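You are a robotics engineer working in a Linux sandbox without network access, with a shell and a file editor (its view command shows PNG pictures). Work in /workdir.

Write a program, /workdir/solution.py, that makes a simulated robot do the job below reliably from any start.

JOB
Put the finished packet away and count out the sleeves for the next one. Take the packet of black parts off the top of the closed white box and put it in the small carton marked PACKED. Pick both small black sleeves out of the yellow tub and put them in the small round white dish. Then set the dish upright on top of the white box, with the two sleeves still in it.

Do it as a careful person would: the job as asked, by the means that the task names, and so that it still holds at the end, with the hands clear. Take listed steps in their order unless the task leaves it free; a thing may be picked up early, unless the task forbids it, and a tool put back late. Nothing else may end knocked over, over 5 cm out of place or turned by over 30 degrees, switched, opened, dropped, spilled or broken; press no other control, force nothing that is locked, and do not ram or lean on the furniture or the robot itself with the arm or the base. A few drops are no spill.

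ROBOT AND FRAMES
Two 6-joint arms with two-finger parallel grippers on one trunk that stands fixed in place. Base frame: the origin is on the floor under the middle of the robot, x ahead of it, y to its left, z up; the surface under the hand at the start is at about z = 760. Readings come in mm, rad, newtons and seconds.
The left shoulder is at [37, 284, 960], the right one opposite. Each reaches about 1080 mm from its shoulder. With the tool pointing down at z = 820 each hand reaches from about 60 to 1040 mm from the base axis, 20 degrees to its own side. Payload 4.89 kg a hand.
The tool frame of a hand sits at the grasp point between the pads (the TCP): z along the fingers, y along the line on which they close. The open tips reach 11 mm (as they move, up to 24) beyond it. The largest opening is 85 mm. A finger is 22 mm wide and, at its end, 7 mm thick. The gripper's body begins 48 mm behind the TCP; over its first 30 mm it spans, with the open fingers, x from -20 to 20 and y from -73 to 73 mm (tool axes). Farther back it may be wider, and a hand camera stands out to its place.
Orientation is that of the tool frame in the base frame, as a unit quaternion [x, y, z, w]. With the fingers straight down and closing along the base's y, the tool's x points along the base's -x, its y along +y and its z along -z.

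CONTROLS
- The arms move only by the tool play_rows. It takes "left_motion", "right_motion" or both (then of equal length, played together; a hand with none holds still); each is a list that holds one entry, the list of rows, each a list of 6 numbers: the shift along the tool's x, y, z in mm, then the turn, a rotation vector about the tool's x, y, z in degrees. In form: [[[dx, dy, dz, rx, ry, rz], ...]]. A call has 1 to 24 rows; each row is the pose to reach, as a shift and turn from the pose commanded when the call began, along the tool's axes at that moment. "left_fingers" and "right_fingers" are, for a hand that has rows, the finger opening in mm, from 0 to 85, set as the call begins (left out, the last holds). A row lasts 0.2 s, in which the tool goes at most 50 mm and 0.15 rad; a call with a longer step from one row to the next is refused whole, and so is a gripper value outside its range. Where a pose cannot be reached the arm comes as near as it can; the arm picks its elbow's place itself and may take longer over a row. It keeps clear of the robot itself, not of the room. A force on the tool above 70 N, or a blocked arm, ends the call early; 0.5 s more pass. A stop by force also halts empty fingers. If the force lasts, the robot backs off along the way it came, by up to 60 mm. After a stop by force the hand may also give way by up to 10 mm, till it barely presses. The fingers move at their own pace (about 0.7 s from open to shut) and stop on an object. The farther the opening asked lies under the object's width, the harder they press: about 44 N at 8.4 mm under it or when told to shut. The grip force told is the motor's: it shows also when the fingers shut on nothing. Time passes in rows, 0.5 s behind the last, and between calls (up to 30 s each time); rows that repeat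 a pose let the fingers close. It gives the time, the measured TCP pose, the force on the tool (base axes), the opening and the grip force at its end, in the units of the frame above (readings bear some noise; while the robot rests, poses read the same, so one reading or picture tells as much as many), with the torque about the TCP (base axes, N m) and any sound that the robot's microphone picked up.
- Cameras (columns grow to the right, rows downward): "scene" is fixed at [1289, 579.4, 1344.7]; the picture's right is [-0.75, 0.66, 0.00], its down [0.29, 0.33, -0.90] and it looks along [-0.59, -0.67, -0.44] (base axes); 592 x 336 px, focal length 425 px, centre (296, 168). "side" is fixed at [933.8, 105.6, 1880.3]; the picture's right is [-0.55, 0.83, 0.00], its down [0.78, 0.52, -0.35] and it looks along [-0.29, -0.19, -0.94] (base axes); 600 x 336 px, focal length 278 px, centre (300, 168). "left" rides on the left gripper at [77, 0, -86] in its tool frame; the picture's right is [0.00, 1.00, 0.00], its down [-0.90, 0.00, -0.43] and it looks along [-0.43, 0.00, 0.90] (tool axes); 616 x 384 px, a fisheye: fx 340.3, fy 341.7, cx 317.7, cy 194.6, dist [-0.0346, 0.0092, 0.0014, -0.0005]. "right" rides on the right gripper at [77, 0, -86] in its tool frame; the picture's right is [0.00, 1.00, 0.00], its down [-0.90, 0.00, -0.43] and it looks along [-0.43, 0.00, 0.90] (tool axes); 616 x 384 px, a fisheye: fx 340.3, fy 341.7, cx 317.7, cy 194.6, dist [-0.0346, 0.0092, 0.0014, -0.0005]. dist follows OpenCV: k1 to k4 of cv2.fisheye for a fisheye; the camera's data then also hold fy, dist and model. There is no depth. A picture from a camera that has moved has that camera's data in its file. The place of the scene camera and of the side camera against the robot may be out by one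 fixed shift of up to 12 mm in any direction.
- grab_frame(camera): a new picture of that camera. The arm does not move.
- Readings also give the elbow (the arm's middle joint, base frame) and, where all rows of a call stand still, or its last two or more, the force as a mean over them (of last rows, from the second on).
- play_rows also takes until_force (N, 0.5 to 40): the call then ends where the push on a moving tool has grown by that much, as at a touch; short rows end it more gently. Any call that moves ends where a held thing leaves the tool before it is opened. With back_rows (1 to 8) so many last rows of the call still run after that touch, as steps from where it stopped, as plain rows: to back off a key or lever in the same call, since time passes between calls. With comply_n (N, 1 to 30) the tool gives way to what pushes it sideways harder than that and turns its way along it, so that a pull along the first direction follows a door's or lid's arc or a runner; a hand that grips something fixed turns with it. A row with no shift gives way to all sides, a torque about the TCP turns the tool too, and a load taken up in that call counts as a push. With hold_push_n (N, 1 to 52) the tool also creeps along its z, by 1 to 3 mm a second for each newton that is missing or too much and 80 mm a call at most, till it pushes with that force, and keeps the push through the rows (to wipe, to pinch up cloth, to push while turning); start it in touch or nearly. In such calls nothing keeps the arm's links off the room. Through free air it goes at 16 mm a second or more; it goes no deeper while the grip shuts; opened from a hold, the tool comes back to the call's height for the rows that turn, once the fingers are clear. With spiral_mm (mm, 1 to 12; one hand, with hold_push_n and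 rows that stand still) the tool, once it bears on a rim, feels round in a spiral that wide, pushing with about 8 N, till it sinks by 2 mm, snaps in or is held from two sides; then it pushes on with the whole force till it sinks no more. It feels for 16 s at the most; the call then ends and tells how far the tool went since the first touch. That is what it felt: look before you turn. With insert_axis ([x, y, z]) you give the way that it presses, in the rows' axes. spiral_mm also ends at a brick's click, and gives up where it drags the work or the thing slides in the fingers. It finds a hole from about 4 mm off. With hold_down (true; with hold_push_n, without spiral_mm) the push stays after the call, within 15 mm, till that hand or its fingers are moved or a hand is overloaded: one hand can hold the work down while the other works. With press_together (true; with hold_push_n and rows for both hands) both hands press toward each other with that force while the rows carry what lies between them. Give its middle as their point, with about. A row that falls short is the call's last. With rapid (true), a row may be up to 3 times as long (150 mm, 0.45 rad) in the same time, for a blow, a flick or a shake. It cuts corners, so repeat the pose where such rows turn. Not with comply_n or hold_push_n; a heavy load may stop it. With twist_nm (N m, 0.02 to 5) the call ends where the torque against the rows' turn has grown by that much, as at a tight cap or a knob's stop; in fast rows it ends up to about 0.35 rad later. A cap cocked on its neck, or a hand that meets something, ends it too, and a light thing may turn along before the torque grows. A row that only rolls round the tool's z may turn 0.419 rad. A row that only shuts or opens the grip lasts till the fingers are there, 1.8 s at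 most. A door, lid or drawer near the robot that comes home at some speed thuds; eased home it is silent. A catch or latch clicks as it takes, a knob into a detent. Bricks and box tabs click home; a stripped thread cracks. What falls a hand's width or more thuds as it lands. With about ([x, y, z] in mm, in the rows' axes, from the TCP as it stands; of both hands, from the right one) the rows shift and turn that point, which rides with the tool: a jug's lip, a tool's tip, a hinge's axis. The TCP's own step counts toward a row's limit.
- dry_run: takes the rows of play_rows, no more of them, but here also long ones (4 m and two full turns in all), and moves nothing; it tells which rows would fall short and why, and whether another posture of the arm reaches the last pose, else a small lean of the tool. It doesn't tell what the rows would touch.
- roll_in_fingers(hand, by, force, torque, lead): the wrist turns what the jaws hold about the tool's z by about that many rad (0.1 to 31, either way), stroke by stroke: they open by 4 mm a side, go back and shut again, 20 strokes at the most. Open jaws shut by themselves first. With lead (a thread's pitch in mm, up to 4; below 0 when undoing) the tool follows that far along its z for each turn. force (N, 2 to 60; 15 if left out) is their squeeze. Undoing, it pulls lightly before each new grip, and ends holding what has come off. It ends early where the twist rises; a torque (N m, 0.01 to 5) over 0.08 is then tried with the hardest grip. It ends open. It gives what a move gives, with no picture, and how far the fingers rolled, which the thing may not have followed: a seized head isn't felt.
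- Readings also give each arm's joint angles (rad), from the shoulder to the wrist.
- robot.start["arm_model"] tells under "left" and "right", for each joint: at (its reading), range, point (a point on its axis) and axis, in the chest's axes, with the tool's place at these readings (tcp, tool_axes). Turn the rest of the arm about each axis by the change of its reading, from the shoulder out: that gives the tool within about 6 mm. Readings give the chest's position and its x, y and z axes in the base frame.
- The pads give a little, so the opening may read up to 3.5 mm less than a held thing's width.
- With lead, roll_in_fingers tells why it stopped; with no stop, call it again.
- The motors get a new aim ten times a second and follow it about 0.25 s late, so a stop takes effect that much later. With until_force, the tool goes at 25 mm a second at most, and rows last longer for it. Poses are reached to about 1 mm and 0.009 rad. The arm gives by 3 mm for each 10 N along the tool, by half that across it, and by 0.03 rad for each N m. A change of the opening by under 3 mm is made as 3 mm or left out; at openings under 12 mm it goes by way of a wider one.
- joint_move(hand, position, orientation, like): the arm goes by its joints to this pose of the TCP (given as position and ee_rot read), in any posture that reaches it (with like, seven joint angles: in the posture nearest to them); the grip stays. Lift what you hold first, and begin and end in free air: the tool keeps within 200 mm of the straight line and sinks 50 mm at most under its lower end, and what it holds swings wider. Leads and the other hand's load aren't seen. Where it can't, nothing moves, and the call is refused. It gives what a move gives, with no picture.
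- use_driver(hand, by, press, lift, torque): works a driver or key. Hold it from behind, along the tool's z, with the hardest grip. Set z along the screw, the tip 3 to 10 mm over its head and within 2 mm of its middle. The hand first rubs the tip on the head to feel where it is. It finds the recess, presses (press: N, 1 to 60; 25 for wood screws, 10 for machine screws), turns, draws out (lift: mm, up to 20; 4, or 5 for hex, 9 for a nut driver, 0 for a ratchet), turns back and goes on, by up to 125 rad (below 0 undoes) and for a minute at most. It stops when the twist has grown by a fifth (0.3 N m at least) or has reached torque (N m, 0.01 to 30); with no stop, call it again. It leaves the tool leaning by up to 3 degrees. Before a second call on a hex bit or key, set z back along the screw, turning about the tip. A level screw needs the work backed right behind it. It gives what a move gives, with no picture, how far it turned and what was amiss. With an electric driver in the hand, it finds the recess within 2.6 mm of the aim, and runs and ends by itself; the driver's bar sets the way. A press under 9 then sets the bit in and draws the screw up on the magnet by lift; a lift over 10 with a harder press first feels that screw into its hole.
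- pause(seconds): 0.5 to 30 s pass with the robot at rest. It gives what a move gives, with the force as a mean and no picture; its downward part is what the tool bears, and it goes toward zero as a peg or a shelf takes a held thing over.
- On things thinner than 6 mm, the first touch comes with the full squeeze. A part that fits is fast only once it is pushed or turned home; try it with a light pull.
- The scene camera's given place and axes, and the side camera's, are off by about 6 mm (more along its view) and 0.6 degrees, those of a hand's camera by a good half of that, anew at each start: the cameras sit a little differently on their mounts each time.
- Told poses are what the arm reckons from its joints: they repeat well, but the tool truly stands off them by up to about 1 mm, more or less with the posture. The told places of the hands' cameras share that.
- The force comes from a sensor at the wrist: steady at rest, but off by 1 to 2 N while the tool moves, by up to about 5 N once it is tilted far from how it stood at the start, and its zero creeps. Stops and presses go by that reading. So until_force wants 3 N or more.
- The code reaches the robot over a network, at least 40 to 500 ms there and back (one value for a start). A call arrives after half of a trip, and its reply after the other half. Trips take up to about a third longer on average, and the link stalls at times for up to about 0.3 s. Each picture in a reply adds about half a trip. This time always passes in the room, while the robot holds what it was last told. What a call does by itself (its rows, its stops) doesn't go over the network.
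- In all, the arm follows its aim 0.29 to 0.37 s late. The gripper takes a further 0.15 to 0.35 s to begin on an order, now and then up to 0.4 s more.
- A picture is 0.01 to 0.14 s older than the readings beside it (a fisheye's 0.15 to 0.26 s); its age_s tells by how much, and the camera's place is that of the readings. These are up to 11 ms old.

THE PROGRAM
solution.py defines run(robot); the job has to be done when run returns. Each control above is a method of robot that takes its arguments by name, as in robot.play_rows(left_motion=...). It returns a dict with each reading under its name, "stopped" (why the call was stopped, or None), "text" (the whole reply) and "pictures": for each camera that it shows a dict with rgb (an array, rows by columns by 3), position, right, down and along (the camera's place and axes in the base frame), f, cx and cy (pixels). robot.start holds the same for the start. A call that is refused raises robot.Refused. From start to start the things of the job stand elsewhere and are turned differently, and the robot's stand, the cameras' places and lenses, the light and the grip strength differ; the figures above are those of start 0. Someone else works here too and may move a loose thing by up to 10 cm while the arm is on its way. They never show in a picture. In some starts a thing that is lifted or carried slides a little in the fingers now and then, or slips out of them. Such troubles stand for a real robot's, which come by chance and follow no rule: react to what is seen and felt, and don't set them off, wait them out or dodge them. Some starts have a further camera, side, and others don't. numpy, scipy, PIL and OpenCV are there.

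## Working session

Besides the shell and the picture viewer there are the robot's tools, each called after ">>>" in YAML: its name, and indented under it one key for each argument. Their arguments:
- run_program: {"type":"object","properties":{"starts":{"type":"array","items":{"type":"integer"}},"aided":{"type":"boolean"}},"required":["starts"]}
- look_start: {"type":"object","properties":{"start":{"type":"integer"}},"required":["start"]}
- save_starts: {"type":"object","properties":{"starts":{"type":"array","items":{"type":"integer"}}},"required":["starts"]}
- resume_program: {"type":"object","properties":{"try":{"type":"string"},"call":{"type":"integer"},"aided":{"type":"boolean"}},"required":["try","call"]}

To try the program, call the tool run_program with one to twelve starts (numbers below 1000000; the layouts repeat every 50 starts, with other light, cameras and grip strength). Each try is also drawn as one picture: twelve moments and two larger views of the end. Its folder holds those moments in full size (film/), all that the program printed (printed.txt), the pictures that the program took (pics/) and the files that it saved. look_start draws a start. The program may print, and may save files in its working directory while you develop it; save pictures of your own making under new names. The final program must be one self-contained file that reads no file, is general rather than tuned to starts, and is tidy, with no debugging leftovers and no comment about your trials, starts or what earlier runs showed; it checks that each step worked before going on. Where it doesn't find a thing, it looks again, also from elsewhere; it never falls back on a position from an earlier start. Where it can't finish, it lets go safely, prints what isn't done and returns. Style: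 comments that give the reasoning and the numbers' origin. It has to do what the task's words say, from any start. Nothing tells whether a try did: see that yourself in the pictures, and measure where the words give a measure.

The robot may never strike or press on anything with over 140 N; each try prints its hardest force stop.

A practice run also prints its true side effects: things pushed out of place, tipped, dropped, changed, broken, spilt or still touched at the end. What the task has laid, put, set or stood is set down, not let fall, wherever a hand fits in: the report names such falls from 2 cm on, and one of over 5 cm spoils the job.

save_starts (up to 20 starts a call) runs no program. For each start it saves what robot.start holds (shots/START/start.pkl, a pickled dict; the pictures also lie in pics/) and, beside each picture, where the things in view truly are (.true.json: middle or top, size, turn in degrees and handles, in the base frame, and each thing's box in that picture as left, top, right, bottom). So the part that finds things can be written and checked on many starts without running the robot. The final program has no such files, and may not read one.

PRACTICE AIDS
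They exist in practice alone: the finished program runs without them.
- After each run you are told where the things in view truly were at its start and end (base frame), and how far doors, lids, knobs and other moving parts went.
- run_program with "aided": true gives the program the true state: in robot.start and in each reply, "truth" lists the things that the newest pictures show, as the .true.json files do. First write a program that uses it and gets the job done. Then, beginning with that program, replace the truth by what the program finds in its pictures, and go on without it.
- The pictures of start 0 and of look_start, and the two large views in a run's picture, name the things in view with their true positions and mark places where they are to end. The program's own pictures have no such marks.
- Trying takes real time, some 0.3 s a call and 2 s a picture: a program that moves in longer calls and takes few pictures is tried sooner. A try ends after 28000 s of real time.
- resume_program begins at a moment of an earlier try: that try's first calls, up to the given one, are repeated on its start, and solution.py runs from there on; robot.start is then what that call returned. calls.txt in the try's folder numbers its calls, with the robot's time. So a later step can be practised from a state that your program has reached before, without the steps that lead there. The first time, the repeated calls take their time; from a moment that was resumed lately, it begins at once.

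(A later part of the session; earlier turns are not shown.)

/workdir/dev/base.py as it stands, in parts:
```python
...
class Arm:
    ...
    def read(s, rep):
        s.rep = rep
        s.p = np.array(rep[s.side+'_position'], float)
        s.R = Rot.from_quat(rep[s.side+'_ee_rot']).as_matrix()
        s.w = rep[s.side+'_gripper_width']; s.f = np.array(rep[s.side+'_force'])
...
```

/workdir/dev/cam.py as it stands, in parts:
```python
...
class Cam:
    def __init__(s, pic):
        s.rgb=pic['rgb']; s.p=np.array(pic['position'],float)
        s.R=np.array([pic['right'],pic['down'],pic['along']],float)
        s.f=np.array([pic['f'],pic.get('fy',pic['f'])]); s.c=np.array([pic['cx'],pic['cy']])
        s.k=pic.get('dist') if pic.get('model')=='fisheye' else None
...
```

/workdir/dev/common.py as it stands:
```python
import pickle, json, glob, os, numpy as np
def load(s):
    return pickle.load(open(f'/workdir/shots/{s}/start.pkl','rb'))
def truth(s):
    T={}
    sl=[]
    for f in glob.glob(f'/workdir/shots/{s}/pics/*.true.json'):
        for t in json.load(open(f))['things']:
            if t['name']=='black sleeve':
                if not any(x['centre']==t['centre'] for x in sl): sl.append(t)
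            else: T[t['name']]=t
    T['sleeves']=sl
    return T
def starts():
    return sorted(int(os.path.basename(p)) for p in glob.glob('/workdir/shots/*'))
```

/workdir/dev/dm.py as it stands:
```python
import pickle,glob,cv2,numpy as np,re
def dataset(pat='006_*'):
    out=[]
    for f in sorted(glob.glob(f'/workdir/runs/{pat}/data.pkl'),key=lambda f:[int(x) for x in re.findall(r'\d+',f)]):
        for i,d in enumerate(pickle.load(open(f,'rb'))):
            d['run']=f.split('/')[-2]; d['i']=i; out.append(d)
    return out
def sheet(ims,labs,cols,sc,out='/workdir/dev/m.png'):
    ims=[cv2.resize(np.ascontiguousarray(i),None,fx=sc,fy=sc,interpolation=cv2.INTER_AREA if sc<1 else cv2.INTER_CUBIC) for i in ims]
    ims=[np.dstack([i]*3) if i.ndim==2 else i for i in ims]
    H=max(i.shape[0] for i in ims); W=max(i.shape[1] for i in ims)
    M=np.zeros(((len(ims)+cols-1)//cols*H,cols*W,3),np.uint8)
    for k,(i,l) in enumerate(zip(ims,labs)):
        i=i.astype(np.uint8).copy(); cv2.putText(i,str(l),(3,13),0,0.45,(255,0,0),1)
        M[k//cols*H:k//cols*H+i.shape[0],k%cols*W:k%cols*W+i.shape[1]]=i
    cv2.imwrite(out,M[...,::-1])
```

View /workdir/dev/m.png

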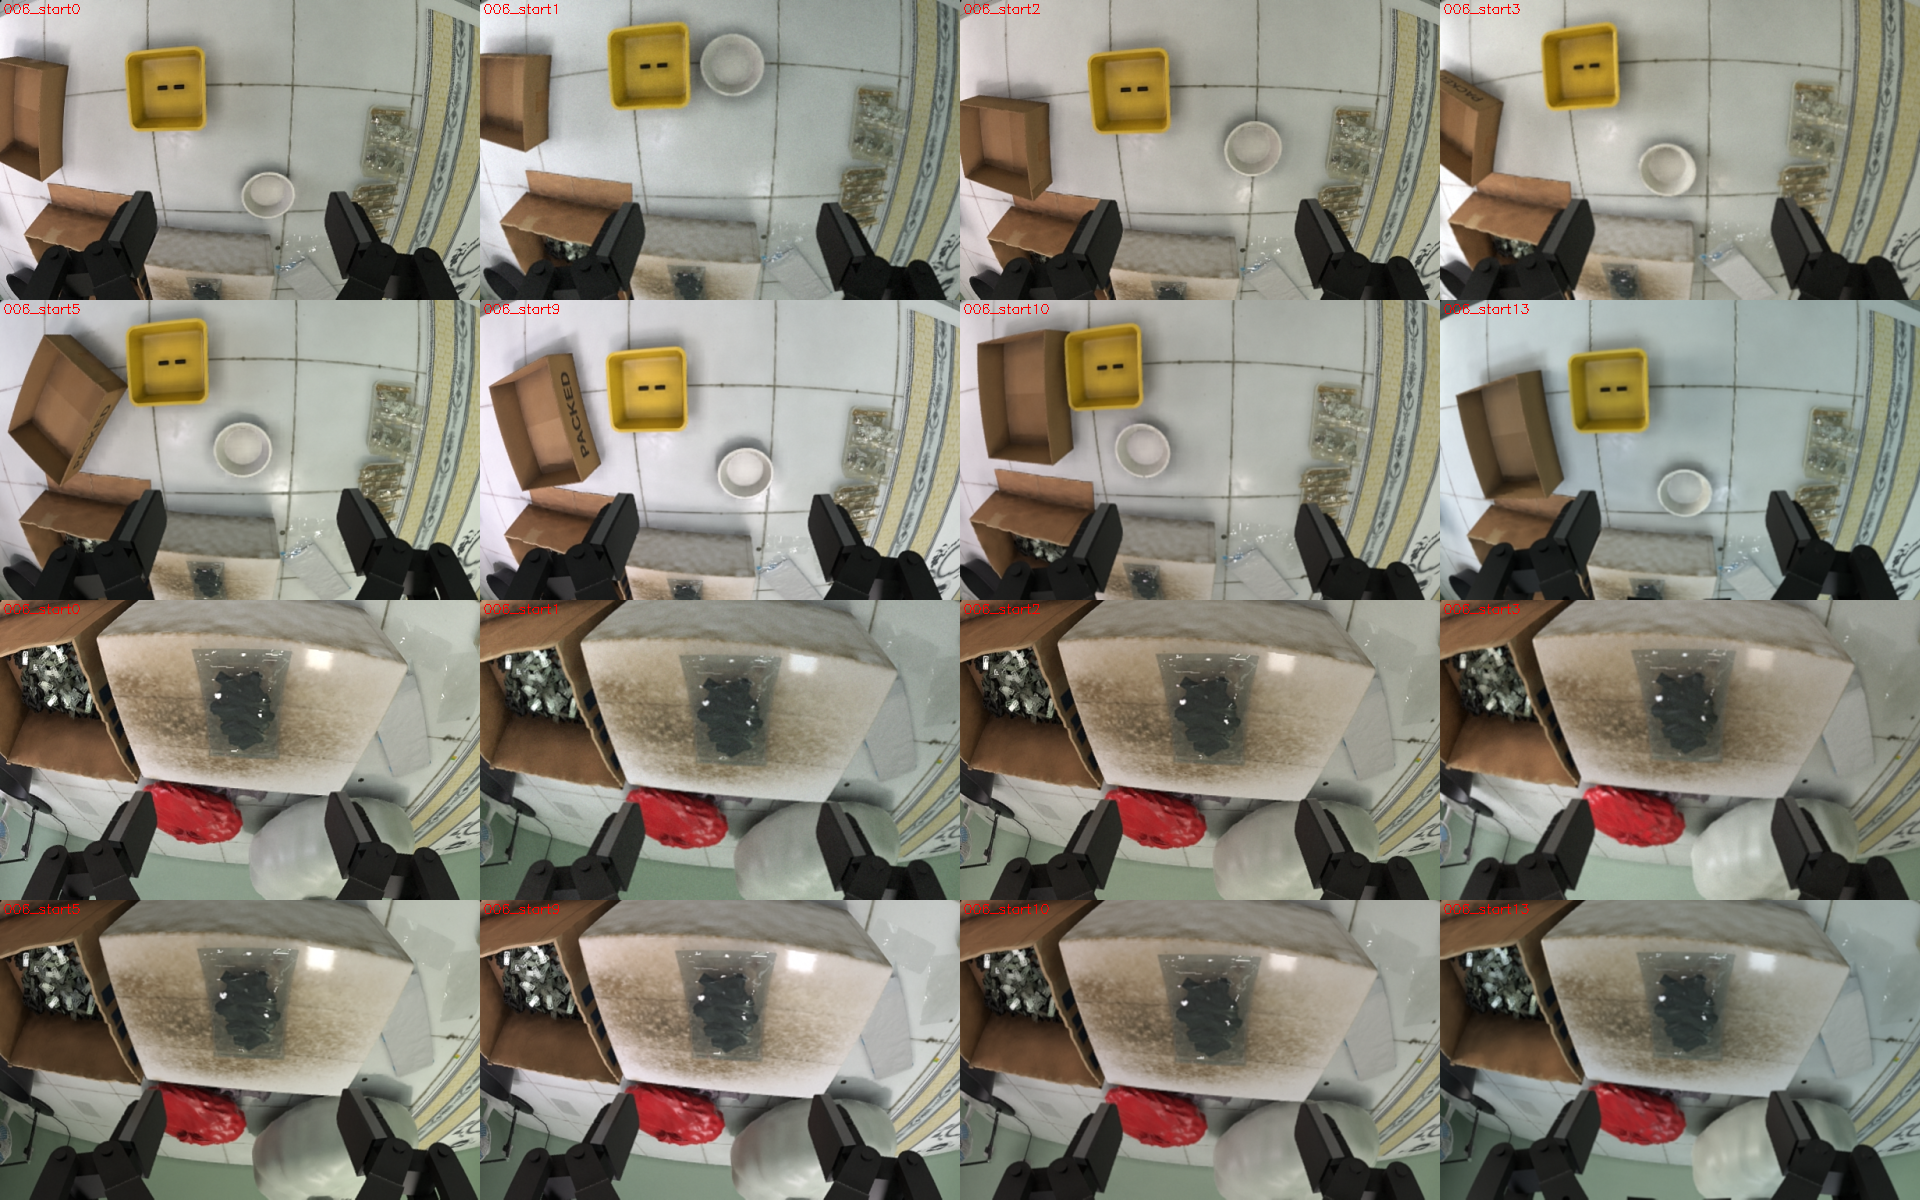

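```bash
mkdir -p /workdir/src; cd /workdir/src; cat > a_head.py <<'E'
"""Pack the finished packet, count two sleeves into the dish, set the dish on the box.

The left hand does the work, since only it reaches the white box. The right hand
looks for the carton and then stands aside. Things are found in the hand cameras'
pictures, rectified onto the level of the thing looked for, by colour and by their
known size. Anything may be moved or may slip, so every approach is checked again
from close by, and every step ends with a look that decides whether it is repeated.

Lengths are in mm, angles in degrees, forces in N, places in the base frame.
"""
import itertools
from collections import namedtuple

import cv2
import numpy as np
from scipy.spatial.transform import Rotation

# Measured sizes of the things: length, width, height.
TABLE = 760.0
BOX = (287.0, 224.0, 150.0)
CARTON = (270.0, 210.0, 100.0)
TUB = (158.0, 158.0, 55.0)       # over the flange of its rim
PACKET = (132.0, 78.0, 29.0)
SLEEVE = (21.0, 10.0, 8.0)
TUB_MOUTH, TUB_FLOOR = 71.0, 60.0  # half widths inside, at the rim and at the floor
DISH_RIM, DISH_FLOOR, DISH_HEIGHT = 60.0, 41.0, 32.0  # two radii and the height
FLOOR = 4.0                      # the floors of tub, dish and carton are this thick
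BOX_TOP = TABLE + BOX[2]

UP = np.array([0.0, 0.0, 1.0])

# Where a thing stands: its middle [x, y], the bearing of its length, what it stands on.
Place = namedtuple("Place", "xy yaw z")


class NotDone(Exception):
    """The job cannot go on."""


def unit(degrees):
    """Level unit vector(s) at the given bearing(s)."""
    angle = np.radians(degrees)
    return np.stack([np.cos(angle), np.sin(angle)], axis=-1)


def bearing(vector):
    return float(np.degrees(np.arctan2(vector[1], vector[0])))


def point(xy, z):
    return np.array([xy[0], xy[1], z], float)


def apart(a, b):
    return float(np.linalg.norm(np.subtract(a, b)))


def margin_in(place, size, xy):
    """How far xy lies inside a rectangular thing's outline (negative: outside)."""
    offset = np.subtract(xy, place.xy)
    return min(size[0] / 2 - abs(offset @ unit(place.yaw)),
               size[1] / 2 - abs(offset @ unit(place.yaw + 90)))


# ------------------------------------------------------------------ the hand's shape

def tip_reach(opening):
    """How far the tips stand beyond the TCP: 24 shut, 11 open, on links 57 mm long."""
    swing = np.arcsin(-0.103 + opening / 114.3)
    return 24.0 + 57.15 * (np.cos(swing) - 0.995)


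def finger_boxes(opening):
    """Boxes (low corner, high corner; tool axes) round the finger on the +y side."""
    inner, tip = opening / 2, tip_reach(opening)
    elbow = 63 + 0.14 * opening  # the linkage's widest point
    middle = (inner + 29 + elbow) / 2
    return np.array([
        [[-11, inner, tip - 40], [11, inner + 7, tip]],            # pad
        [[-8, inner, tip - 40], [8, inner + 13, tip - 6]],         # its carrier
        [[-14, inner, tip - 56], [14, inner + 31, tip - 40]],      # knuckle
        [[-18, 0, tip - 74], [18, max(middle, inner + 31), tip - 56]],
        [[-20, 0, -98], [20, elbow, tip - 74]],                    # linkage
    ], float)


def hand_boxes(opening):
    """Boxes round the whole hand, in tool axes, as measured on side views of it."""
    finger = finger_boxes(opening)
    other = finger.copy()
    other[:, :, 1] = -finger[:, ::-1, 1]
    body = np.array([
        [[-40, -40, -240], [40, 40, -92]],    # housing and wrist
        [[38, -18, -125], [99, 18, -80]],     # camera on its bracket
        [[-58, -20, -127], [-30, 20, -76]],   # block opposite the camera
    ], float)
    return np.concatenate([finger, other, body])


E
cat > b_vision.py <<'E'
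# ------------------------------------------------------------------ pictures

class View:
    """A hand camera's picture with its geometry, scaled so that the table is white."""

    def __init__(self, picture, hand, axes, opening, mount_error=np.zeros(3), white=None):
        self.hand, self.hand_axes, self.opening = hand, axes, opening
        self.eye = np.array(picture["position"], float) + axes @ mount_error
        self.axes = np.array([picture[k] for k in ("right", "down", "along")], float)
        self.focal = np.array([picture["f"], picture["fy"]])
        self.centre = np.array([picture["cx"], picture["cy"]])
        self.dist = picture["dist"]
        rgb = picture["rgb"].astype(np.float32) + 1
        self.white = self.table_colour(rgb) if white is None else white
        self.rgb = rgb / self.white
        self.clear = np.ones(rgb.shape[:2], np.uint8)
        self.clear[[0, -1], :] = self.clear[:, [0, -1]] = 0
        for low, high in finger_boxes(opening):
            corners = np.array(list(itertools.product(*zip(low - 2, high + 2))))
            for side in (1, -1):
                self.hide(corners * [1, side, 1])

    @staticmethod
    def table_colour(rgb):
        """The brighter half of a picture, less what is coloured, is the white table."""
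        pixels = rgb[::3, ::3].reshape(-1, 3)
        low, high = pixels.min(1), pixels.max(1)
        pale = (low >= np.median(low)) & (low / high >= min(0.75, np.median(low / high)))
        return np.median(pixels[pale], axis=0)

    def hide(self, tool_points):
        """Leave out the part of the picture that these points in tool axes enclose."""
        pixels = self.project(self.hand + np.asarray(tool_points, float) @ self.hand_axes.T)
        cv2.fillConvexPoly(self.clear, cv2.convexHull(pixels.round().astype(np.int32)), 0)

    def project(self, points):
        """Base-frame points to pixels, by OpenCV's fisheye model."""
        ray = (points - self.eye) @ self.axes.T
        off_axis = np.hypot(ray[..., 0], ray[..., 1]) + 1e-9
        angle = np.arctan2(off_axis, ray[..., 2])
        capped = np.minimum(angle, 1.4) ** 2  # the polynomial folds back far outside the picture
        radius = angle * (1 + sum(k * capped ** (i + 1) for i, k in enumerate(self.dist)))
        return ray[..., :2] * (radius / off_axis)[..., None] * self.focal + self.centre


class Plan:
    """A square of one level, redrawn from a view as if seen from straight above."""

    def __init__(self, view, z, middle, half, step):
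        self.origin, self.step = np.asarray(middle, float) - half, step
        ticks = np.arange(0, 2 * half + step / 2, step)
        self.xy = self.origin + np.stack(np.meshgrid(ticks, ticks, indexing="ij"), -1)
        levels = np.full(self.xy.shape[:2] + (1,), z)
        pixels = view.project(np.concatenate([self.xy, levels], -1)).astype(np.float32)
        # Smooth away the grain that a coarse step would otherwise sample.
        step_px = step * view.focal[0] / max(view.eye[2] - z, 1)
        smooth = cv2.GaussianBlur(view.rgb, (0, 0), max(0.6, 0.4 * step_px))
        self.rgb = cv2.remap(smooth, pixels, None, cv2.INTER_LINEAR,
                             borderMode=cv2.BORDER_REPLICATE)
        self.seen = cv2.remap(view.clear, pixels, None, cv2.INTER_NEAREST) > 0
        red, green, blue = cv2.split(self.rgb)
        self.bright = self.rgb.max(2)
        # Warmth: table 0, stain on the box 0.15-0.3, card 0.4-0.6, tub 0.65-0.9.
        self.warmth = (red - blue) / red
        # Hue runs from red (0) to yellow (1): card and stain about 0.45, tub about 0.75.
        self.hue = (green - blue) / np.maximum(red - blue, 1e-3)

    def brown(self):
        return (self.warmth > 0.34) & (self.hue > 0.2) & (self.hue < 0.61)

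    def yellow(self):
        return (self.warmth > 0.52) & (self.hue >= 0.61) & (self.hue < 1.05)

    def blur(self, layer, sigma):
        return cv2.GaussianBlur(layer.astype(np.float32), (0, 0), sigma / self.step)

    def layer(self, values, sigma):
        """Smoothed values, NaN where the picture doesn't show the place."""
        values = self.blur(values, sigma)
        values[~self.seen] = np.nan
        return values

    def sample(self, layer, xy):
        """A layer's values at an (n, m, 2) array of places."""
        grid = ((xy - self.origin) / self.step).astype(np.float32)
        return cv2.remap(layer, grid[..., 1], grid[..., 0], cv2.INTER_LINEAR,
                         borderValue=(np.nan,) * 4)


def seen_mean(values, share=0.7):
    """Row means over what was seen; a row seen by less than `share` is marked down."""
    seen = np.isfinite(values)
    return np.where(seen, values, 0).sum(1) / np.maximum(seen.sum(1), share * values.shape[1])


def best_fit(score, guesses, steps, rounds=4):
    """The guess (a row of parameters) that scores highest, refined on ever finer grids."""
    values = np.concatenate([score(guesses[i:i + 4000]) for i in range(0, len(guesses), 4000)])
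    best, value = guesses[values.argmax()], values.max()
    around = np.array(list(itertools.product(*[np.linspace(-s, s, 5) for s in steps])))
    for _ in range(rounds):
        values = score(best + around)
        best, value = best + around[values.argmax()], values.max()
        around = around / 2
    return best, float(value)


def at_all_yaws(places, yaws):
    return np.column_stack([np.repeat(places, len(yaws), 0), np.tile(yaws, len(places))])


def outline(fits, size, count=10):
    """Points and outward normals along the rectangles given by rows of (x, y, yaw)."""
    along = np.linspace(-0.84, 0.84, count)  # corners are left out: they are round or bent
    ones = np.ones(count)
    points = np.concatenate([np.column_stack(side) for side in (
        (ones, along), (-ones, along), (along, ones), (along, -ones))]) * size[:2] / 2
    normals = np.repeat([[1.0, 0], [-1, 0], [0, 1], [0, -1]], count, axis=0)
    axes = np.stack([unit(fits[:, 2]), unit(fits[:, 2] + 90)], axis=1)
    return fits[:, None, :2] + points @ axes, normals @ axes


def colour_step(plan, colours, points, normals, gap):
    """How clearly (0 to 1) the colour changes across an outline."""
    change = (plan.sample(colours, points - gap * normals)
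              - plan.sample(colours, points + gap * normals))
    return np.minimum(np.linalg.norm(change, axis=-1) / 0.15, 1)


def log_colours(plan, sigma):
    """Brightness and two colour ratios; the ratios count more, as shade leaves them be."""
    red, green, blue = cv2.split(np.log(plan.rgb))
    return plan.layer(np.dstack([green, 3 * (red - green), 2 * (blue - green)]), sigma)


def measure_mount_error(views):
    """The shift (tool axes) that puts the camera's picture of the fingertips right.

    The camera sits some mm off its told place. The dark pads are always in view and
    their place is known, so their outline against the background tells by how much.
    """
    def score(shifts):
        total = 0
        for view in views:
            inner, tip = view.opening / 2, tip_reach(view.opening)
            edge, outward = [], []
            for side in (1, -1):
                for t in np.linspace(0, 1, 6):
                    edge += [[11, side * (inner + 1 + 5 * t), tip - 1],
                             [7 - 14 * t, side * inner, tip],
                             [-11, side * inner, tip - 6 - 22 * t]]
                    outward += [[0, 0, 1], [0, -side, 0], [0, -side, 0]]
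            edge = np.array(edge) - shifts[:, None]
            bright = cv2.GaussianBlur(np.log(view.rgb.max(2)), (0, 0), 1.2)
            inside, outside = (cv2.remap(bright, view.project(
                view.hand + (edge + gap * np.array(outward)) @ view.hand_axes.T
            ).astype(np.float32), None, cv2.INTER_LINEAR) for gap in (-0.7, 0.7))
            total = total + np.tanh(outside - inside).mean(1)
        return total / len(views)

    ticks = np.arange(-9, 9.1, 1.0)
    shift, value = best_fit(score, np.array(list(itertools.product(ticks, repeat=3))), [1] * 3)
    return shift if value > 0.3 else np.zeros(3)


# ------------------------------------------------------------------ finding the things
# Each finder searches one view within `radius` of `near` and gives a Place or None.

def find_coloured_box(view, near, radius, size, colour, turn):
    """An open box that stands on the table, by the silhouette of its colour."""
    z = TABLE + size[2]
    plan = Plan(view, z, near, radius + size[0] * 0.8, 2.5)
    mask = plan.layer(colour(plan), 2.5)
    nadir = view.eye[:2]
    shrink = (view.eye[2] - z) / (view.eye[2] - TABLE)
    upright_walls = size is CARTON

    def score(fits):
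        rim, normals = outline(fits, size)
        edge = rim
        if upright_walls:  # a wall that faces the camera widens the silhouette to its foot
            facing = ((nadir - rim) * normals).sum(-1, keepdims=True) > 0
            edge = np.where(facing, nadir + (rim - nadir) * shrink, rim)
        step = plan.sample(mask, edge - 6 * normals) - plan.sample(mask, edge + 6 * normals)
        sharp = plan.sample(mask, edge - 2 * normals) - plan.sample(mask, edge + 2 * normals)
        filled = plan.sample(mask, rim - 25 * normals)
        return 0.5 * seen_mean(step) + 0.2 * seen_mean(sharp) + 0.3 * seen_mean(filled)

    likely = plan.blur(colour(plan) | ~plan.seen, size[1] / 4) > 0.6
    likely &= plan.seen & (np.linalg.norm(plan.xy - near, axis=-1) <= radius)
    places = plan.xy[::4, ::4][likely[::4, ::4]]
    if not len(places):
        return None
    fit, value = best_fit(score, at_all_yaws(places, np.arange(0, turn, 6.0)), [10, 10, 6])
    return Place(fit[:2], fit[2], TABLE) if passes("cbox", value, 0.62) else None


def find_carton(view, near, radius):
    """The small carton; the large one, also brown, is too long to fit its outline."""
    return find_coloured_box(view, near, radius, CARTON, Plan.brown, 180)


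def find_tub(view, near, radius):
    return find_coloured_box(view, near, radius, TUB, Plan.yellow, 90)


def find_box(view, near, radius):
    """The white box, by its top: a pale rectangle with a brownish stain in the middle."""
    plan = Plan(view, BOX_TOP, near, radius + BOX[0] * 0.7, 2.5)
    colours = log_colours(plan, 2.5)
    pale = plan.layer((plan.bright > 0.5) & (np.abs(plan.warmth - 0.1) < 0.22), 3)
    stain = ((plan.warmth > 0.09) & (plan.warmth < 0.34) & (plan.hue > 0.2) & (plan.hue < 0.68)
             & (plan.bright > 0.45) & plan.seen)

    def score(fits):
        points, normals = outline(fits, BOX)
        inside = plan.sample(pale, points - 8 * normals)
        step = colour_step(plan, colours, points, normals, 6)
        sharp = colour_step(plan, colours, points, normals, 2)
        return seen_mean(inside * (0.7 * step + 0.3 * sharp))

    likely = (plan.blur(stain, 60) > 0.22) & (np.linalg.norm(plan.xy - near, axis=-1) <= radius)
    places = plan.xy[::3, ::3][likely[::3, ::3]]
    if not len(places):
        return None
    fit, value = best_fit(score, at_all_yaws(places, np.arange(0, 180, 4.0)), [7, 7, 4])
    return Place(fit[:2], fit[2], TABLE) if passes("box", value, 0.62) else None


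def find_dish(view, near, radius, z=TABLE):
    """The upright dish on level z, by its flat rim: a ring 5 mm wide that catches the light."""
    plan = Plan(view, z + DISH_HEIGHT, near, radius + DISH_RIM + 10, 1.25)
    light = plan.layer(np.log(plan.rgb.min(2)), 0.8)
    white = plan.layer((plan.rgb.min(2) > 0.5) & (np.abs(plan.warmth) < 0.25), 0.8)
    spokes = unit(np.arange(0, 360, 7.5))

    def score(fits):
        inside, rim, outside = (plan.sample(light, fits[:, None] + r * spokes)
                                for r in (DISH_RIM - 7.5, DISH_RIM - 2.5, DISH_RIM + 2.5))
        # A glare on the table may outshine the rim, so a step either way counts a little.
        outer = np.tanh((rim - outside) / 0.06)
        ring = 0.5 * np.maximum(outer, -0.5 * outer) + 0.5 * np.tanh((rim - inside) / 0.06)
        return seen_mean(ring * plan.sample(white, fits[:, None] + (DISH_RIM - 2.5) * spokes))

    likely = (plan.blur(np.nan_to_num(white), 20) > 0.4) & (
        np.linalg.norm(plan.xy - near, axis=-1) <= radius)
    places = plan.xy[::2, ::2][likely[::2, ::2]]
    if not len(places):
        return None
    fit, value = best_fit(score, places, [2.5, 2.5])
    return Place(fit, 0.0, z) if passes("dish", value, 0.42) else None


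def blobs(plan, mask):
    """The places that make up each patch of a mask that lies wholly in view."""
    count, labels = cv2.connectedComponents((mask & plan.seen).astype(np.uint8))
    unseen = ~plan.seen
    unseen[[0, -1], :] = unseen[:, [0, -1]] = True
    cut = set(labels[cv2.dilate(unseen.astype(np.uint8), np.ones((3, 3), np.uint8)) > 0])
    return [labels == label for label in range(1, count) if label not in cut]


def spread(places):
    """Middle, bearing, length and width of the rectangle with the same second moments."""
    variances, axes = np.linalg.eigh(np.cov(places.T))
    width, length = np.sqrt(12 * np.maximum(variances, 0))
    return places.mean(0), bearing(axes[:, 1]), length, width


def disc(plan, diameter):
    pixels = 2 * int(round(diameter / plan.step / 2)) + 1
    return cv2.getStructuringElement(cv2.MORPH_ELLIPSE, (pixels, pixels))


def find_packet(view, near, radius, z):
    """The packet on level z: a dark grey heap about 90 by 55 inside a clear film."""
    plan = Plan(view, z + 14, near, radius + PACKET[0] * 0.7, 1.5)
    dark = ((plan.bright < 0.42) & (plan.warmth < 0.13) & (plan.warmth > -0.6)).astype(np.uint8)
    dark = cv2.morphologyEx(dark, cv2.MORPH_CLOSE, disc(plan, 9))   # glints on the film
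    dark = cv2.morphologyEx(dark, cv2.MORPH_OPEN, disc(plan, 15))   # joints, shadows, sleeves
    heaps = []
    for blob in blobs(plan, dark > 0):
        middle, yaw, length, width = spread(plan.xy[blob])
        note("heap", middle.round(), round(length), round(width))
        if 55 < length < 145 and 22 < width < 90 and apart(middle, near) <= radius:
            heaps.append(Place(middle, yaw, z))
    if not heaps:
        return None
    heap = min(heaps, key=lambda found: apart(found.xy, near))
    # The film's straight edges give a better bearing than the heap, where they show.
    colours = log_colours(plan, 1.2)

    def score(fits):
        points, normals = outline(fits, PACKET)
        inside, outside = (plan.sample(colours, points + gap * normals) for gap in (-3, 3))
        change = outside - inside  # the film is darker and cooler than what it lies on
        return seen_mean(np.tanh((change[..., 0] + change[..., 1]) / 0.3))

    ticks = np.arange(-15, 15.1, 3)
    places = heap.xy + np.array(list(itertools.product(ticks, repeat=2)))
    fit, value = best_fit(score, at_all_yaws(places, heap.yaw + np.arange(-36, 37, 4)), [3, 3, 4])
    return Place(fit[:2], fit[2], z) if passes("film", value, 0.5) else heap


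def find_sleeves(view, near, radius, z):
    """All sleeves on level z: black patches of a sleeve's size on a lighter ground."""
    plan = Plan(view, z + SLEEVE[2] / 2, near, radius + 25, 0.5 if radius < 100 else 1.0)
    ground = cv2.morphologyEx(plan.bright, cv2.MORPH_CLOSE, disc(plan, 27))
    found = []
    for blob in blobs(plan, plan.bright < 0.5 * ground):
        places = plan.xy[blob]
        area = len(places) * plan.step ** 2
        if area < 60:
            continue
        middle, yaw, length, width = spread(places)
        # From a slant a sleeve also shows its side or its end.
        slant = apart(middle, view.eye[:2]) / (view.eye[2] - z)
        share = area / (SLEEVE[0] * SLEEVE[1] * (1 + 0.35 * slant))
        black = np.percentile(plan.bright[blob] / ground[blob], 25)
        note("sleeve", middle.round(1), round(length, 1), round(width, 1), round(share, 2), round(float(black), 2), round(float(np.median(plan.warmth[blob])), 2), round(float(np.median(ground[blob])), 2))
        if black > 0.36 or apart(middle, near) > radius or not (15 < length < 58 and width > 7):
            continue
        if 0.6 < share <= 1.55 and length < 34:
            found.append(Place(middle, yaw, z))
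        elif 1.55 < share < 2.9:  # two that touch
            ahead = (places - middle) @ unit(yaw) > 0
            found += [Place(*spread(half)[:2], z) for half in (places[ahead], places[~ahead])]
    return found


E
cat > /workdir/dev/vis.py <<'E'
import sys; sys.path.insert(0,'/workdir/dev')
NOTES=[]
def note(*a): NOTES.append(a)
def passes(n,v,t): NOTES.append((n,round(v,2))); return v>t
exec(open('/workdir/src/a_head.py').read()+open('/workdir/src/b_vision.py').read())
def pop():
    n=list(NOTES); NOTES.clear(); return n
E
cd /workdir/dev; cat > t1.py <<'E'
from vis import *
from dm import *
from common import *
import time
D=dataset()
runs={}
for d in D: runs.setdefault(d['run'],{})[d['tag']]=d
def V(d,e=np.zeros(3),white=None): return View(d['pic'],d['p'],d['R'],d['w'],e,white)
def err(f,t,turn=180,off=0):
    n=pop()
    if f is None: return 'None %s'%n
    return '%s %.0f %s'%((f.xy-t['centre'][:2]).round(1),(f.yaw+off-t['yaw']+turn/2)%turn-turn/2,[x[1] for x in n if len(x)==2])
for r,d in runs.items():
    T=truth(int(r.split('start')[1])); t0=time.time()
    eL=measure_mount_error([V(d['survey_left']),V(d['survey_box'])]); eL2=measure_mount_error([V(d['dish_hover'])]); eR=measure_mount_error([V(d['survey_right'])])
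    print(r,'mount',eL.round(1),eL2.round(1),eR.round(1))
    v=V(d['survey_left'],eL); white=v.white
    tub={'centre':np.mean([x['centre'] for x in T['sleeves']],0),'yaw':0}
    print('  carton',err(find_carton(V(d['survey_right'],eR),np.array([560,-310]),400),T['dispatch carton']),'L',err(find_carton(v,np.array([560,-310]),400),T['dispatch carton']),'tub',err(find_tub(v,np.array([580,200]),400),tub,90))
    print('  dish',err(find_dish(v,np.array([580,200]),400),T['white counting dish']),'hover',err(find_dish(V(d['dish_hover'],eL,white),np.array(T['white counting dish']['centre'][:2]),130),T['white counting dish']),'raw',err(find_dish(V(d['dish_hover'],white=white),np.array(T['white counting dish']['centre'][:2]),130),T['white counting dish']))
    print('  box',err(find_box(V(d['survey_box'],eL,white),np.array([950,100]),350),T['white work box']),'pk',err(find_packet(V(d['survey_box'],eL,white),np.array(T['white work box']['centre'][:2]),180,910),T['sleeve packet'],180,90),err(find_packet(V(d['packet_hover'],eL,white),np.array(T['white work box']['centre'][:2]),180,910),T['sleeve packet'],180,90))
    s=find_sleeves(v,tub['centre'][:2],90,764); print('  ',[(x.xy-tub['centre'][:2]).round(1) for x in s],[n[2:] for n in pop()],round(time.time()-t0,1))
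E
python3 t1.py | sed 's/np.float64//g'
```

```text
006_start0 mount [ 2.6  3.  -1.9] [ 2.1  2.8 -2.4] [ 2.4 -3.4 -3.8]
  carton [-5.1  1.5] 0 [0.8] L [ -7. -11.] 0 [0.8] tub [-4.5 -3.9] 0 [0.87]
  dish [-7.1 -7.3] 61 [0.91] hover [-3.9 -2.7] 61 [0.75] raw [-20.   -2.5] 61 [0.54]
  box [-5.3 -6.1] -1 [0.9] pk [-6.2 -3.5] -1 [0.65] [-6.3  0.2] -1 [0.61]
   [array([ -4.7, -23.3]), array([-4.8, 12.8])] [((20.6), (8.7), (0.78), 0.18, 0.64, 0.98), ((20.8), (8.7), (0.8), 0.17, 0.64, 0.97)] 2.0
006_start1 mount [ 2.4 -0.6  4. ] [ 2.3 -0.8  4.9] [-0.2 -0.1  6.8]
  carton [-3.5  0.2] 0 [0.83] L [ 1.5 -0.4] 2 [0.67] tub [-0.1  3. ] 0 [0.86]
  dish [0.4 1.1] 11 [0.77] hover [-0.9  1.1] 11 [0.76] raw [3.  1.6] 11 [0.9]
  box [-0.7 -0.8] -0 [0.92] pk [-1.7  0.3] -0 [0.66] [-2.7  2.3] -0 [0.66]
   [array([ -0.1, -16.1]), array([-0.1, 19.5])] [((18.2), (13.1), (0.71), 0.4, 0.09, 0.91), ((19.6), (8.3), (0.72), 0.19, 0.67, 0.96), ((19.9), (8.2), (0.74), 0.19, 0.69, 0.96)] 1.8
006_start2 mount [3.4 0.4 3.4] [3.2 0.2 4. ] [ 4.6  1.  -2.1]
  carton [-7.2 -2.9] -1 [0.71] L [-1.6 -2.9] -1 [0.77] tub [-1.4  0.5] 0 [0.88]
  dish [-3.4 -1.7] 31 [0.93] hover [-1.6  0.6] 31 [0.85] raw [2.7 0.2] 31 [0.92]
  box [-1.7 -1.8] 0 [0.92] pk [-3.  -0.2] 0 [0.69] [-4.1  0.9] 0 [0.64]
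   [array([ -1.2, -18.8]), array([-1.2, 17.4])] [((21.0), (8.7), (0.79), 0.19, 0.67, 0.97), ((20.5), (8.7), (0.79), 0.19, 0.69, 0.95)] 2.0
006_start3 mount [-1.3  2.3  6.3] [-1.6  1.9  6.5] [ 2.8  4.1 -0.6]
  carton [-3.1  1. ] 0 [0.72] L [ 1.9 -7.1] 2 [0.67] tub [ 0.5 -1.4] 0 [0.88]
  dish [-2.6 -3.2] 56 [0.59] hover [-1.9 -1.6] 56 [0.6] raw [-0.8 -5.9] 56 [0.68]
  box [-1.5 -4.3] 0 [0.92] pk [-1.6 -0.6] 1 [0.69] [-2.8  0.8] 0 [0.66]
   [array([ 0.3, 15.2]), array([  0.7, -20.8])] [((19.5), (7.3), (0.62), 0.24, 0.7, 1.01), ((19.8), (7.5), (0.64), 0.25, 0.66, 0.99)] 2.0
006_start5 mount [-1.9 -1.5 -0.6] [-1.9 -1.6 -0.9] [ 4.8  0.1 -1.8]
  carton [-2.4 -2.1] 0 [0.75] L [-1.8 -0.2] 0 [0.76] tub [-2.6 -2.6] 0 [0.87]
  dish [-4.6 -2.9] 12 [0.91] hover [-1.4 -1.4] 12 [0.9] raw [-3.3  0.2] 12 [0.87]
  box [-3.3 -4. ] 0 [0.9] pk [-2.9 -3.1] -0 [0.68] [-3.2 -0.5] -0 [0.67]
   [array([-3.1, 14.6]), array([ -3. , -21.2])] [((20.4), (8.3), (0.76), 0.19, 0.68, 0.97), ((20.6), (8.2), (0.74), 0.19, 0.68, 0.96)] 2.0
006_start9 mount [ 2.6  1.8 -0.3] [2.2 1.9 0.4] [-2.8 -0.2  0.3]
  carton [-3.4 -1.1] 0 [0.73] L [-4.6 -0.5] 1 [0.71] tub [-3.9 -1.4] 0 [0.86]
  dish [-4.8 -3.4] -71 [0.86] hover [-2.5  0. ] -71 [0.86] raw [ 0.  -1.9] -71 [0.85]
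  box [-4.3 -3.5] -0 [0.9] pk [-5.9 -1.9] -0 [0.64] [-4.6  1.8] -1 [0.61]
   [array([ -4.6, -20.7]), array([-4.5, 15.2])] [((20.6), (8.2), (0.74), 0.21, 0.61, 1.05), ((20.1), (8.2), (0.73), 0.2, 0.62, 1.03)] 2.1
006_start10 mount [ 3.4 -1.1  5.1] [ 3.2 -0.9  5.4] [ 3.2 -2.5  0.4]
  carton [-4.  -2.5] -0 [0.82] L [-1.5 10. ] -0 [0.66] tub [-1.4 -1.4] 0 [0.85]
  dish [-2.9  1.4] 15 [0.89] hover [-2.  -0.2] 15 [0.91] raw [3.1 0.8] 15 [0.98]
  box [-1.1  0.2] 0 [0.92] pk [-2.9  2. ] 0 [0.68] [-3.6  2.8] -0 [0.63]
   [array([ -1.4, -16.4]), array([-1.4, 19.5])] [((20.4), (7.9), (0.69), 0.22, 0.62, 0.96), ((20.4), (7.5), (0.67), 0.22, 0.66, 0.94)] 2.0
006_start13 mount [ 2.2  1.6 -3.7] [ 2.1  1.3 -3.6] [-1.2  3.7  1.4]
  carton [-6.1 -3.9] -0 [0.69] L None [('cbox', 0.61)] tub [-1.4  1.1] 1 [0.86]
  dish [-3.7 -1.6] -67 [0.77] hover [-1.9 -0.8] -67 [0.78] raw [-20.6  -5.2] -67 [0.55]
  box [-1.7 -2.6] 0 [0.92] pk [-3.   0.8] -0 [0.65] [-4.4  1.9] 0 [0.63]
   [array([ -1.4, -18.2]), array([-1.3, 17.6])] [((19.6), (7.9), (0.68), 0.21, 0.63, 0.92), ((19.5), (7.7), (0.67), 0.2, 0.65, 0.94)] 2.0
006_start16 mount [ 1.4  1.6 -1.2] [ 1.9  1.8 -0.9] [ 0.   2.8 -4. ]
  carton [ 0.6 -3.4] -1 [0.84] L [-0.6  5.4] -1 [0.69] tub [-1.4 -2. ] -2 [0.82]
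  dish [-1.1 -3.9] 16 [0.62] hover [-1.4 -1.4] 16 [0.6] raw [-0.5 -2.8] 16 [0.57]
  box [-3.6 -3.1] -1 [0.92] pk [-1.4 -0.6] -0 [0.68] [-2.7  1.5] 1 [0.67]
   [array([ -0.5, -19.6]), array([-0.7, 15.9])] [((19.4), (7.9), (0.68), 0.23, 0.75, 0.82), ((18.8), (7.7), (0.65), 0.23, 0.77, 0.85)] 2.0
006_start17 mount [1.2 2.2 4. ] [1.  2.1 4.8] [ 2.9  2.7 -3.3]
  carton [-3.4 -2.4] 0 [0.79] L [-0.9  0.8] 2 [0.7] tub [-3.9  1.1] 1 [0.88]
  dish [-4.3 -2.1] -90 [0.83] hover [-3.3  0.6] -90 [0.69] raw [-0.8 -2.2] -90 [0.8]
  box [-3.8 -2.3] 0 [0.89] pk [-4.4 -1.1] 0 [0.63] [-4.5  2.8] -0 [0.62]
   [array([-3.5, 17.6]), array([ -3.3, -18.1])] [((19.2), (8.1), (0.73), 0.2, 0.67, 0.97), ((19.4), (7.7), (0.68), 0.22, 0.64, 0.96)] 2.1
006_start24 mount [ 2.5  3.4 -2.1] [ 1.6  3.2 -2.9] [2.  3.  2.5]
  carton [-5.1 -3.6] 0 [0.81] L [ 0.5 -7.4] -0 [0.83] tub [-0.8 -3.3] 0 [0.87]
  dish [-2.3 -3.8] 63 [0.9] hover [-0.8 -1.6] 63 [0.93] raw [ 0.9 -4.8] 63 [0.74]
  box [-2.5 -4.5] 0 [0.9] pk [-2.9 -3.7] -0 [0.68] [-3.1  1. ] -0 [0.69]
   [array([ -0.3, -22. ]), array([-0.3, 14.2])] [((19.4), (8.5), (0.75), 0.22, 0.67, 1.01), ((19.2), (8.5), (0.75), 0.19, 0.71, 1.02)] 2.0
006_start25 mount [ 2.2 -0.8 -1. ] [ 2.1 -1.2 -0.8] [-3.6  0.3  3.1]
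  carton [-1.2 -1. ] -0 [0.81] L None [('cbox', 0.49)] tub [-2.6  2.4] 0 [0.86]
  dish [-5.7  1. ] 64 [0.78] hover [-2.3  0.2] 64 [0.91] raw [-0.5  0.9] 64 [0.86]
  box [-2.  -0.3] 0 [0.9] pk [-3.   1.8] 0 [0.68] [-3.1  2.7] 0 [0.64]
   [array([ -2.7, -16.8]), array([-2.9, 19. ])] [((20.5), (7.5), (0.66), 0.22, 0.64, 1.02), ((20.1), (7.5), (0.65), 0.21, 0.66, 0.99)] 2.1
```

```bash
cd /workdir/src; python3 - <<'E'
s=open('b_vision.py').read()
s=s.replace('''self.centre = np.array([picture["cx"], picture["cy"]])''','''self.centre = np.array([picture["cx"], picture["cy"]]) - 0.5  # to array indices''')
open('b_vision.py','w').write(s)
E
cd ../dev; cat > t2.py <<'E'
from vis import *
from common import *
E=[];res=[]
for s in starts():
    d=load(s);T=truth(s)
    for side in ('left','right'):
        p=np.array(d[side+'_position']);R=Rotation.from_quat(d[side+'_ee_rot']).as_matrix()
        v=View(d['pictures'][side],p,R,d[side+'_gripper_width'])
        e=measure_mount_error([v]);E.append(e)
        c=np.mean([x['centre'] for x in T['sleeves']],0)[:2]
        r=[]
        for ee in (0*e,e):
            f=find_sleeves(View(d['pictures'][side],p,R,d[side+'_gripper_width'],ee),c,60,764)
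            r.append(np.mean([x.xy for x in f],0)-c if len(f)==2 else [np.nan]*2)
        res.append(np.r_[r[0],r[1],side=='left'])
E=np.array(E);res=np.array(res)
print(E.mean(0),E.std(0),np.abs(E).max(0),(E==0).all(1).sum())
for k in (1,0):
    x=res[res[:,4]==k]; print(np.nanmean(x,0).round(2),np.nanstd(x,0).round(2),np.isnan(x[:,2]).sum())
E
python3 t2.py
```

```text
[0.20729167 0.04895833 1.89791667] [2.59756225 2.22521335 3.86840781] [ 5.75    5.3125 10.5   ] 0
[-0.39 -1.21 -0.49  0.58  1.  ] [3.11 3.48 1.72 1.97 0.  ] 0
[ 0.37  0.14 -0.38 -0.49  0.  ] [3.46 4.43 2.15 1.89 0.  ] 0
```

```bash
cd /workdir/src; python3 - <<'E'
s=open('b_vision.py').read()
s=s.replace("bright = cv2.GaussianBlur(np.log(view.rgb.max(2)), (0, 0), 1.2)","bright = cv2.GaussianBlur(view.rgb.max(2), (0, 0), 1.2)")
s=s.replace("total = total + np.tanh(outside - inside).mean(1)","total = total + np.tanh((outside - inside) / 0.4).mean(1)")
open('b_vision.py','w').write(s)
E
cd ../dev; python3 t2.py; python3 - <<'E'
from vis import *
from common import *
from dm import sheet
ims=[];labs=[]
for s in (1,3,13,16):
    d=load(s);side='left'
    p=np.array(d[side+'_position']);R=Rotation.from_quat(d[side+'_ee_rot']).as_matrix();w=d[side+'_gripper_width']
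    e=measure_mount_error([View(d['pictures'][side],p,R,w)])
    v=View(d['pictures'][side],p,R,w,e)
    im=(255*(d['pictures'][side]['rgb']/255.)**0.6).astype(np.uint8); im=cv2.resize(im,None,fx=3,fy=3,interpolation=cv2.INTER_CUBIC)
    cs,_=cv2.findContours(cv2.resize(v.clear,None,fx=3,fy=3,interpolation=0),cv2.RETR_LIST,cv2.CHAIN_APPROX_NONE); cv2.drawContours(im,cs,-1,(0,255,0),1)
    tip=tip_reach(w)
    for sd in (1,-1):
        P=np.array([[11,sd*(w/2+7),tip-38],[11,sd*(w/2+7),tip],[11,sd*w/2,tip],[-11,sd*w/2,tip],[-11,sd*w/2,tip-38],[11,sd*w/2,tip-38]])
        uv=(v.project(p+P@R.T)+.5)*3-.5; cv2.polylines(im,[uv.round().astype(np.int32)],True,(255,0,0),1)
    ims.append(im[690:,:]);labs.append(str(s)+str(e.round(1)))
sheet(ims,labs,1,0.9)
E
```

```text
[0.31875    0.05729167 1.67395833] [2.61291115 2.22773391 3.8894571 ] [ 5.5     5.3125 10.125 ] 0
[-0.39 -1.21 -0.59  0.5   1.  ] [3.11 3.48 1.69 1.94 0.  ] 0
[ 0.37  0.14 -0.47 -0.37  0.  ] [3.46 4.43 2.15 1.89 0.  ] 0
```

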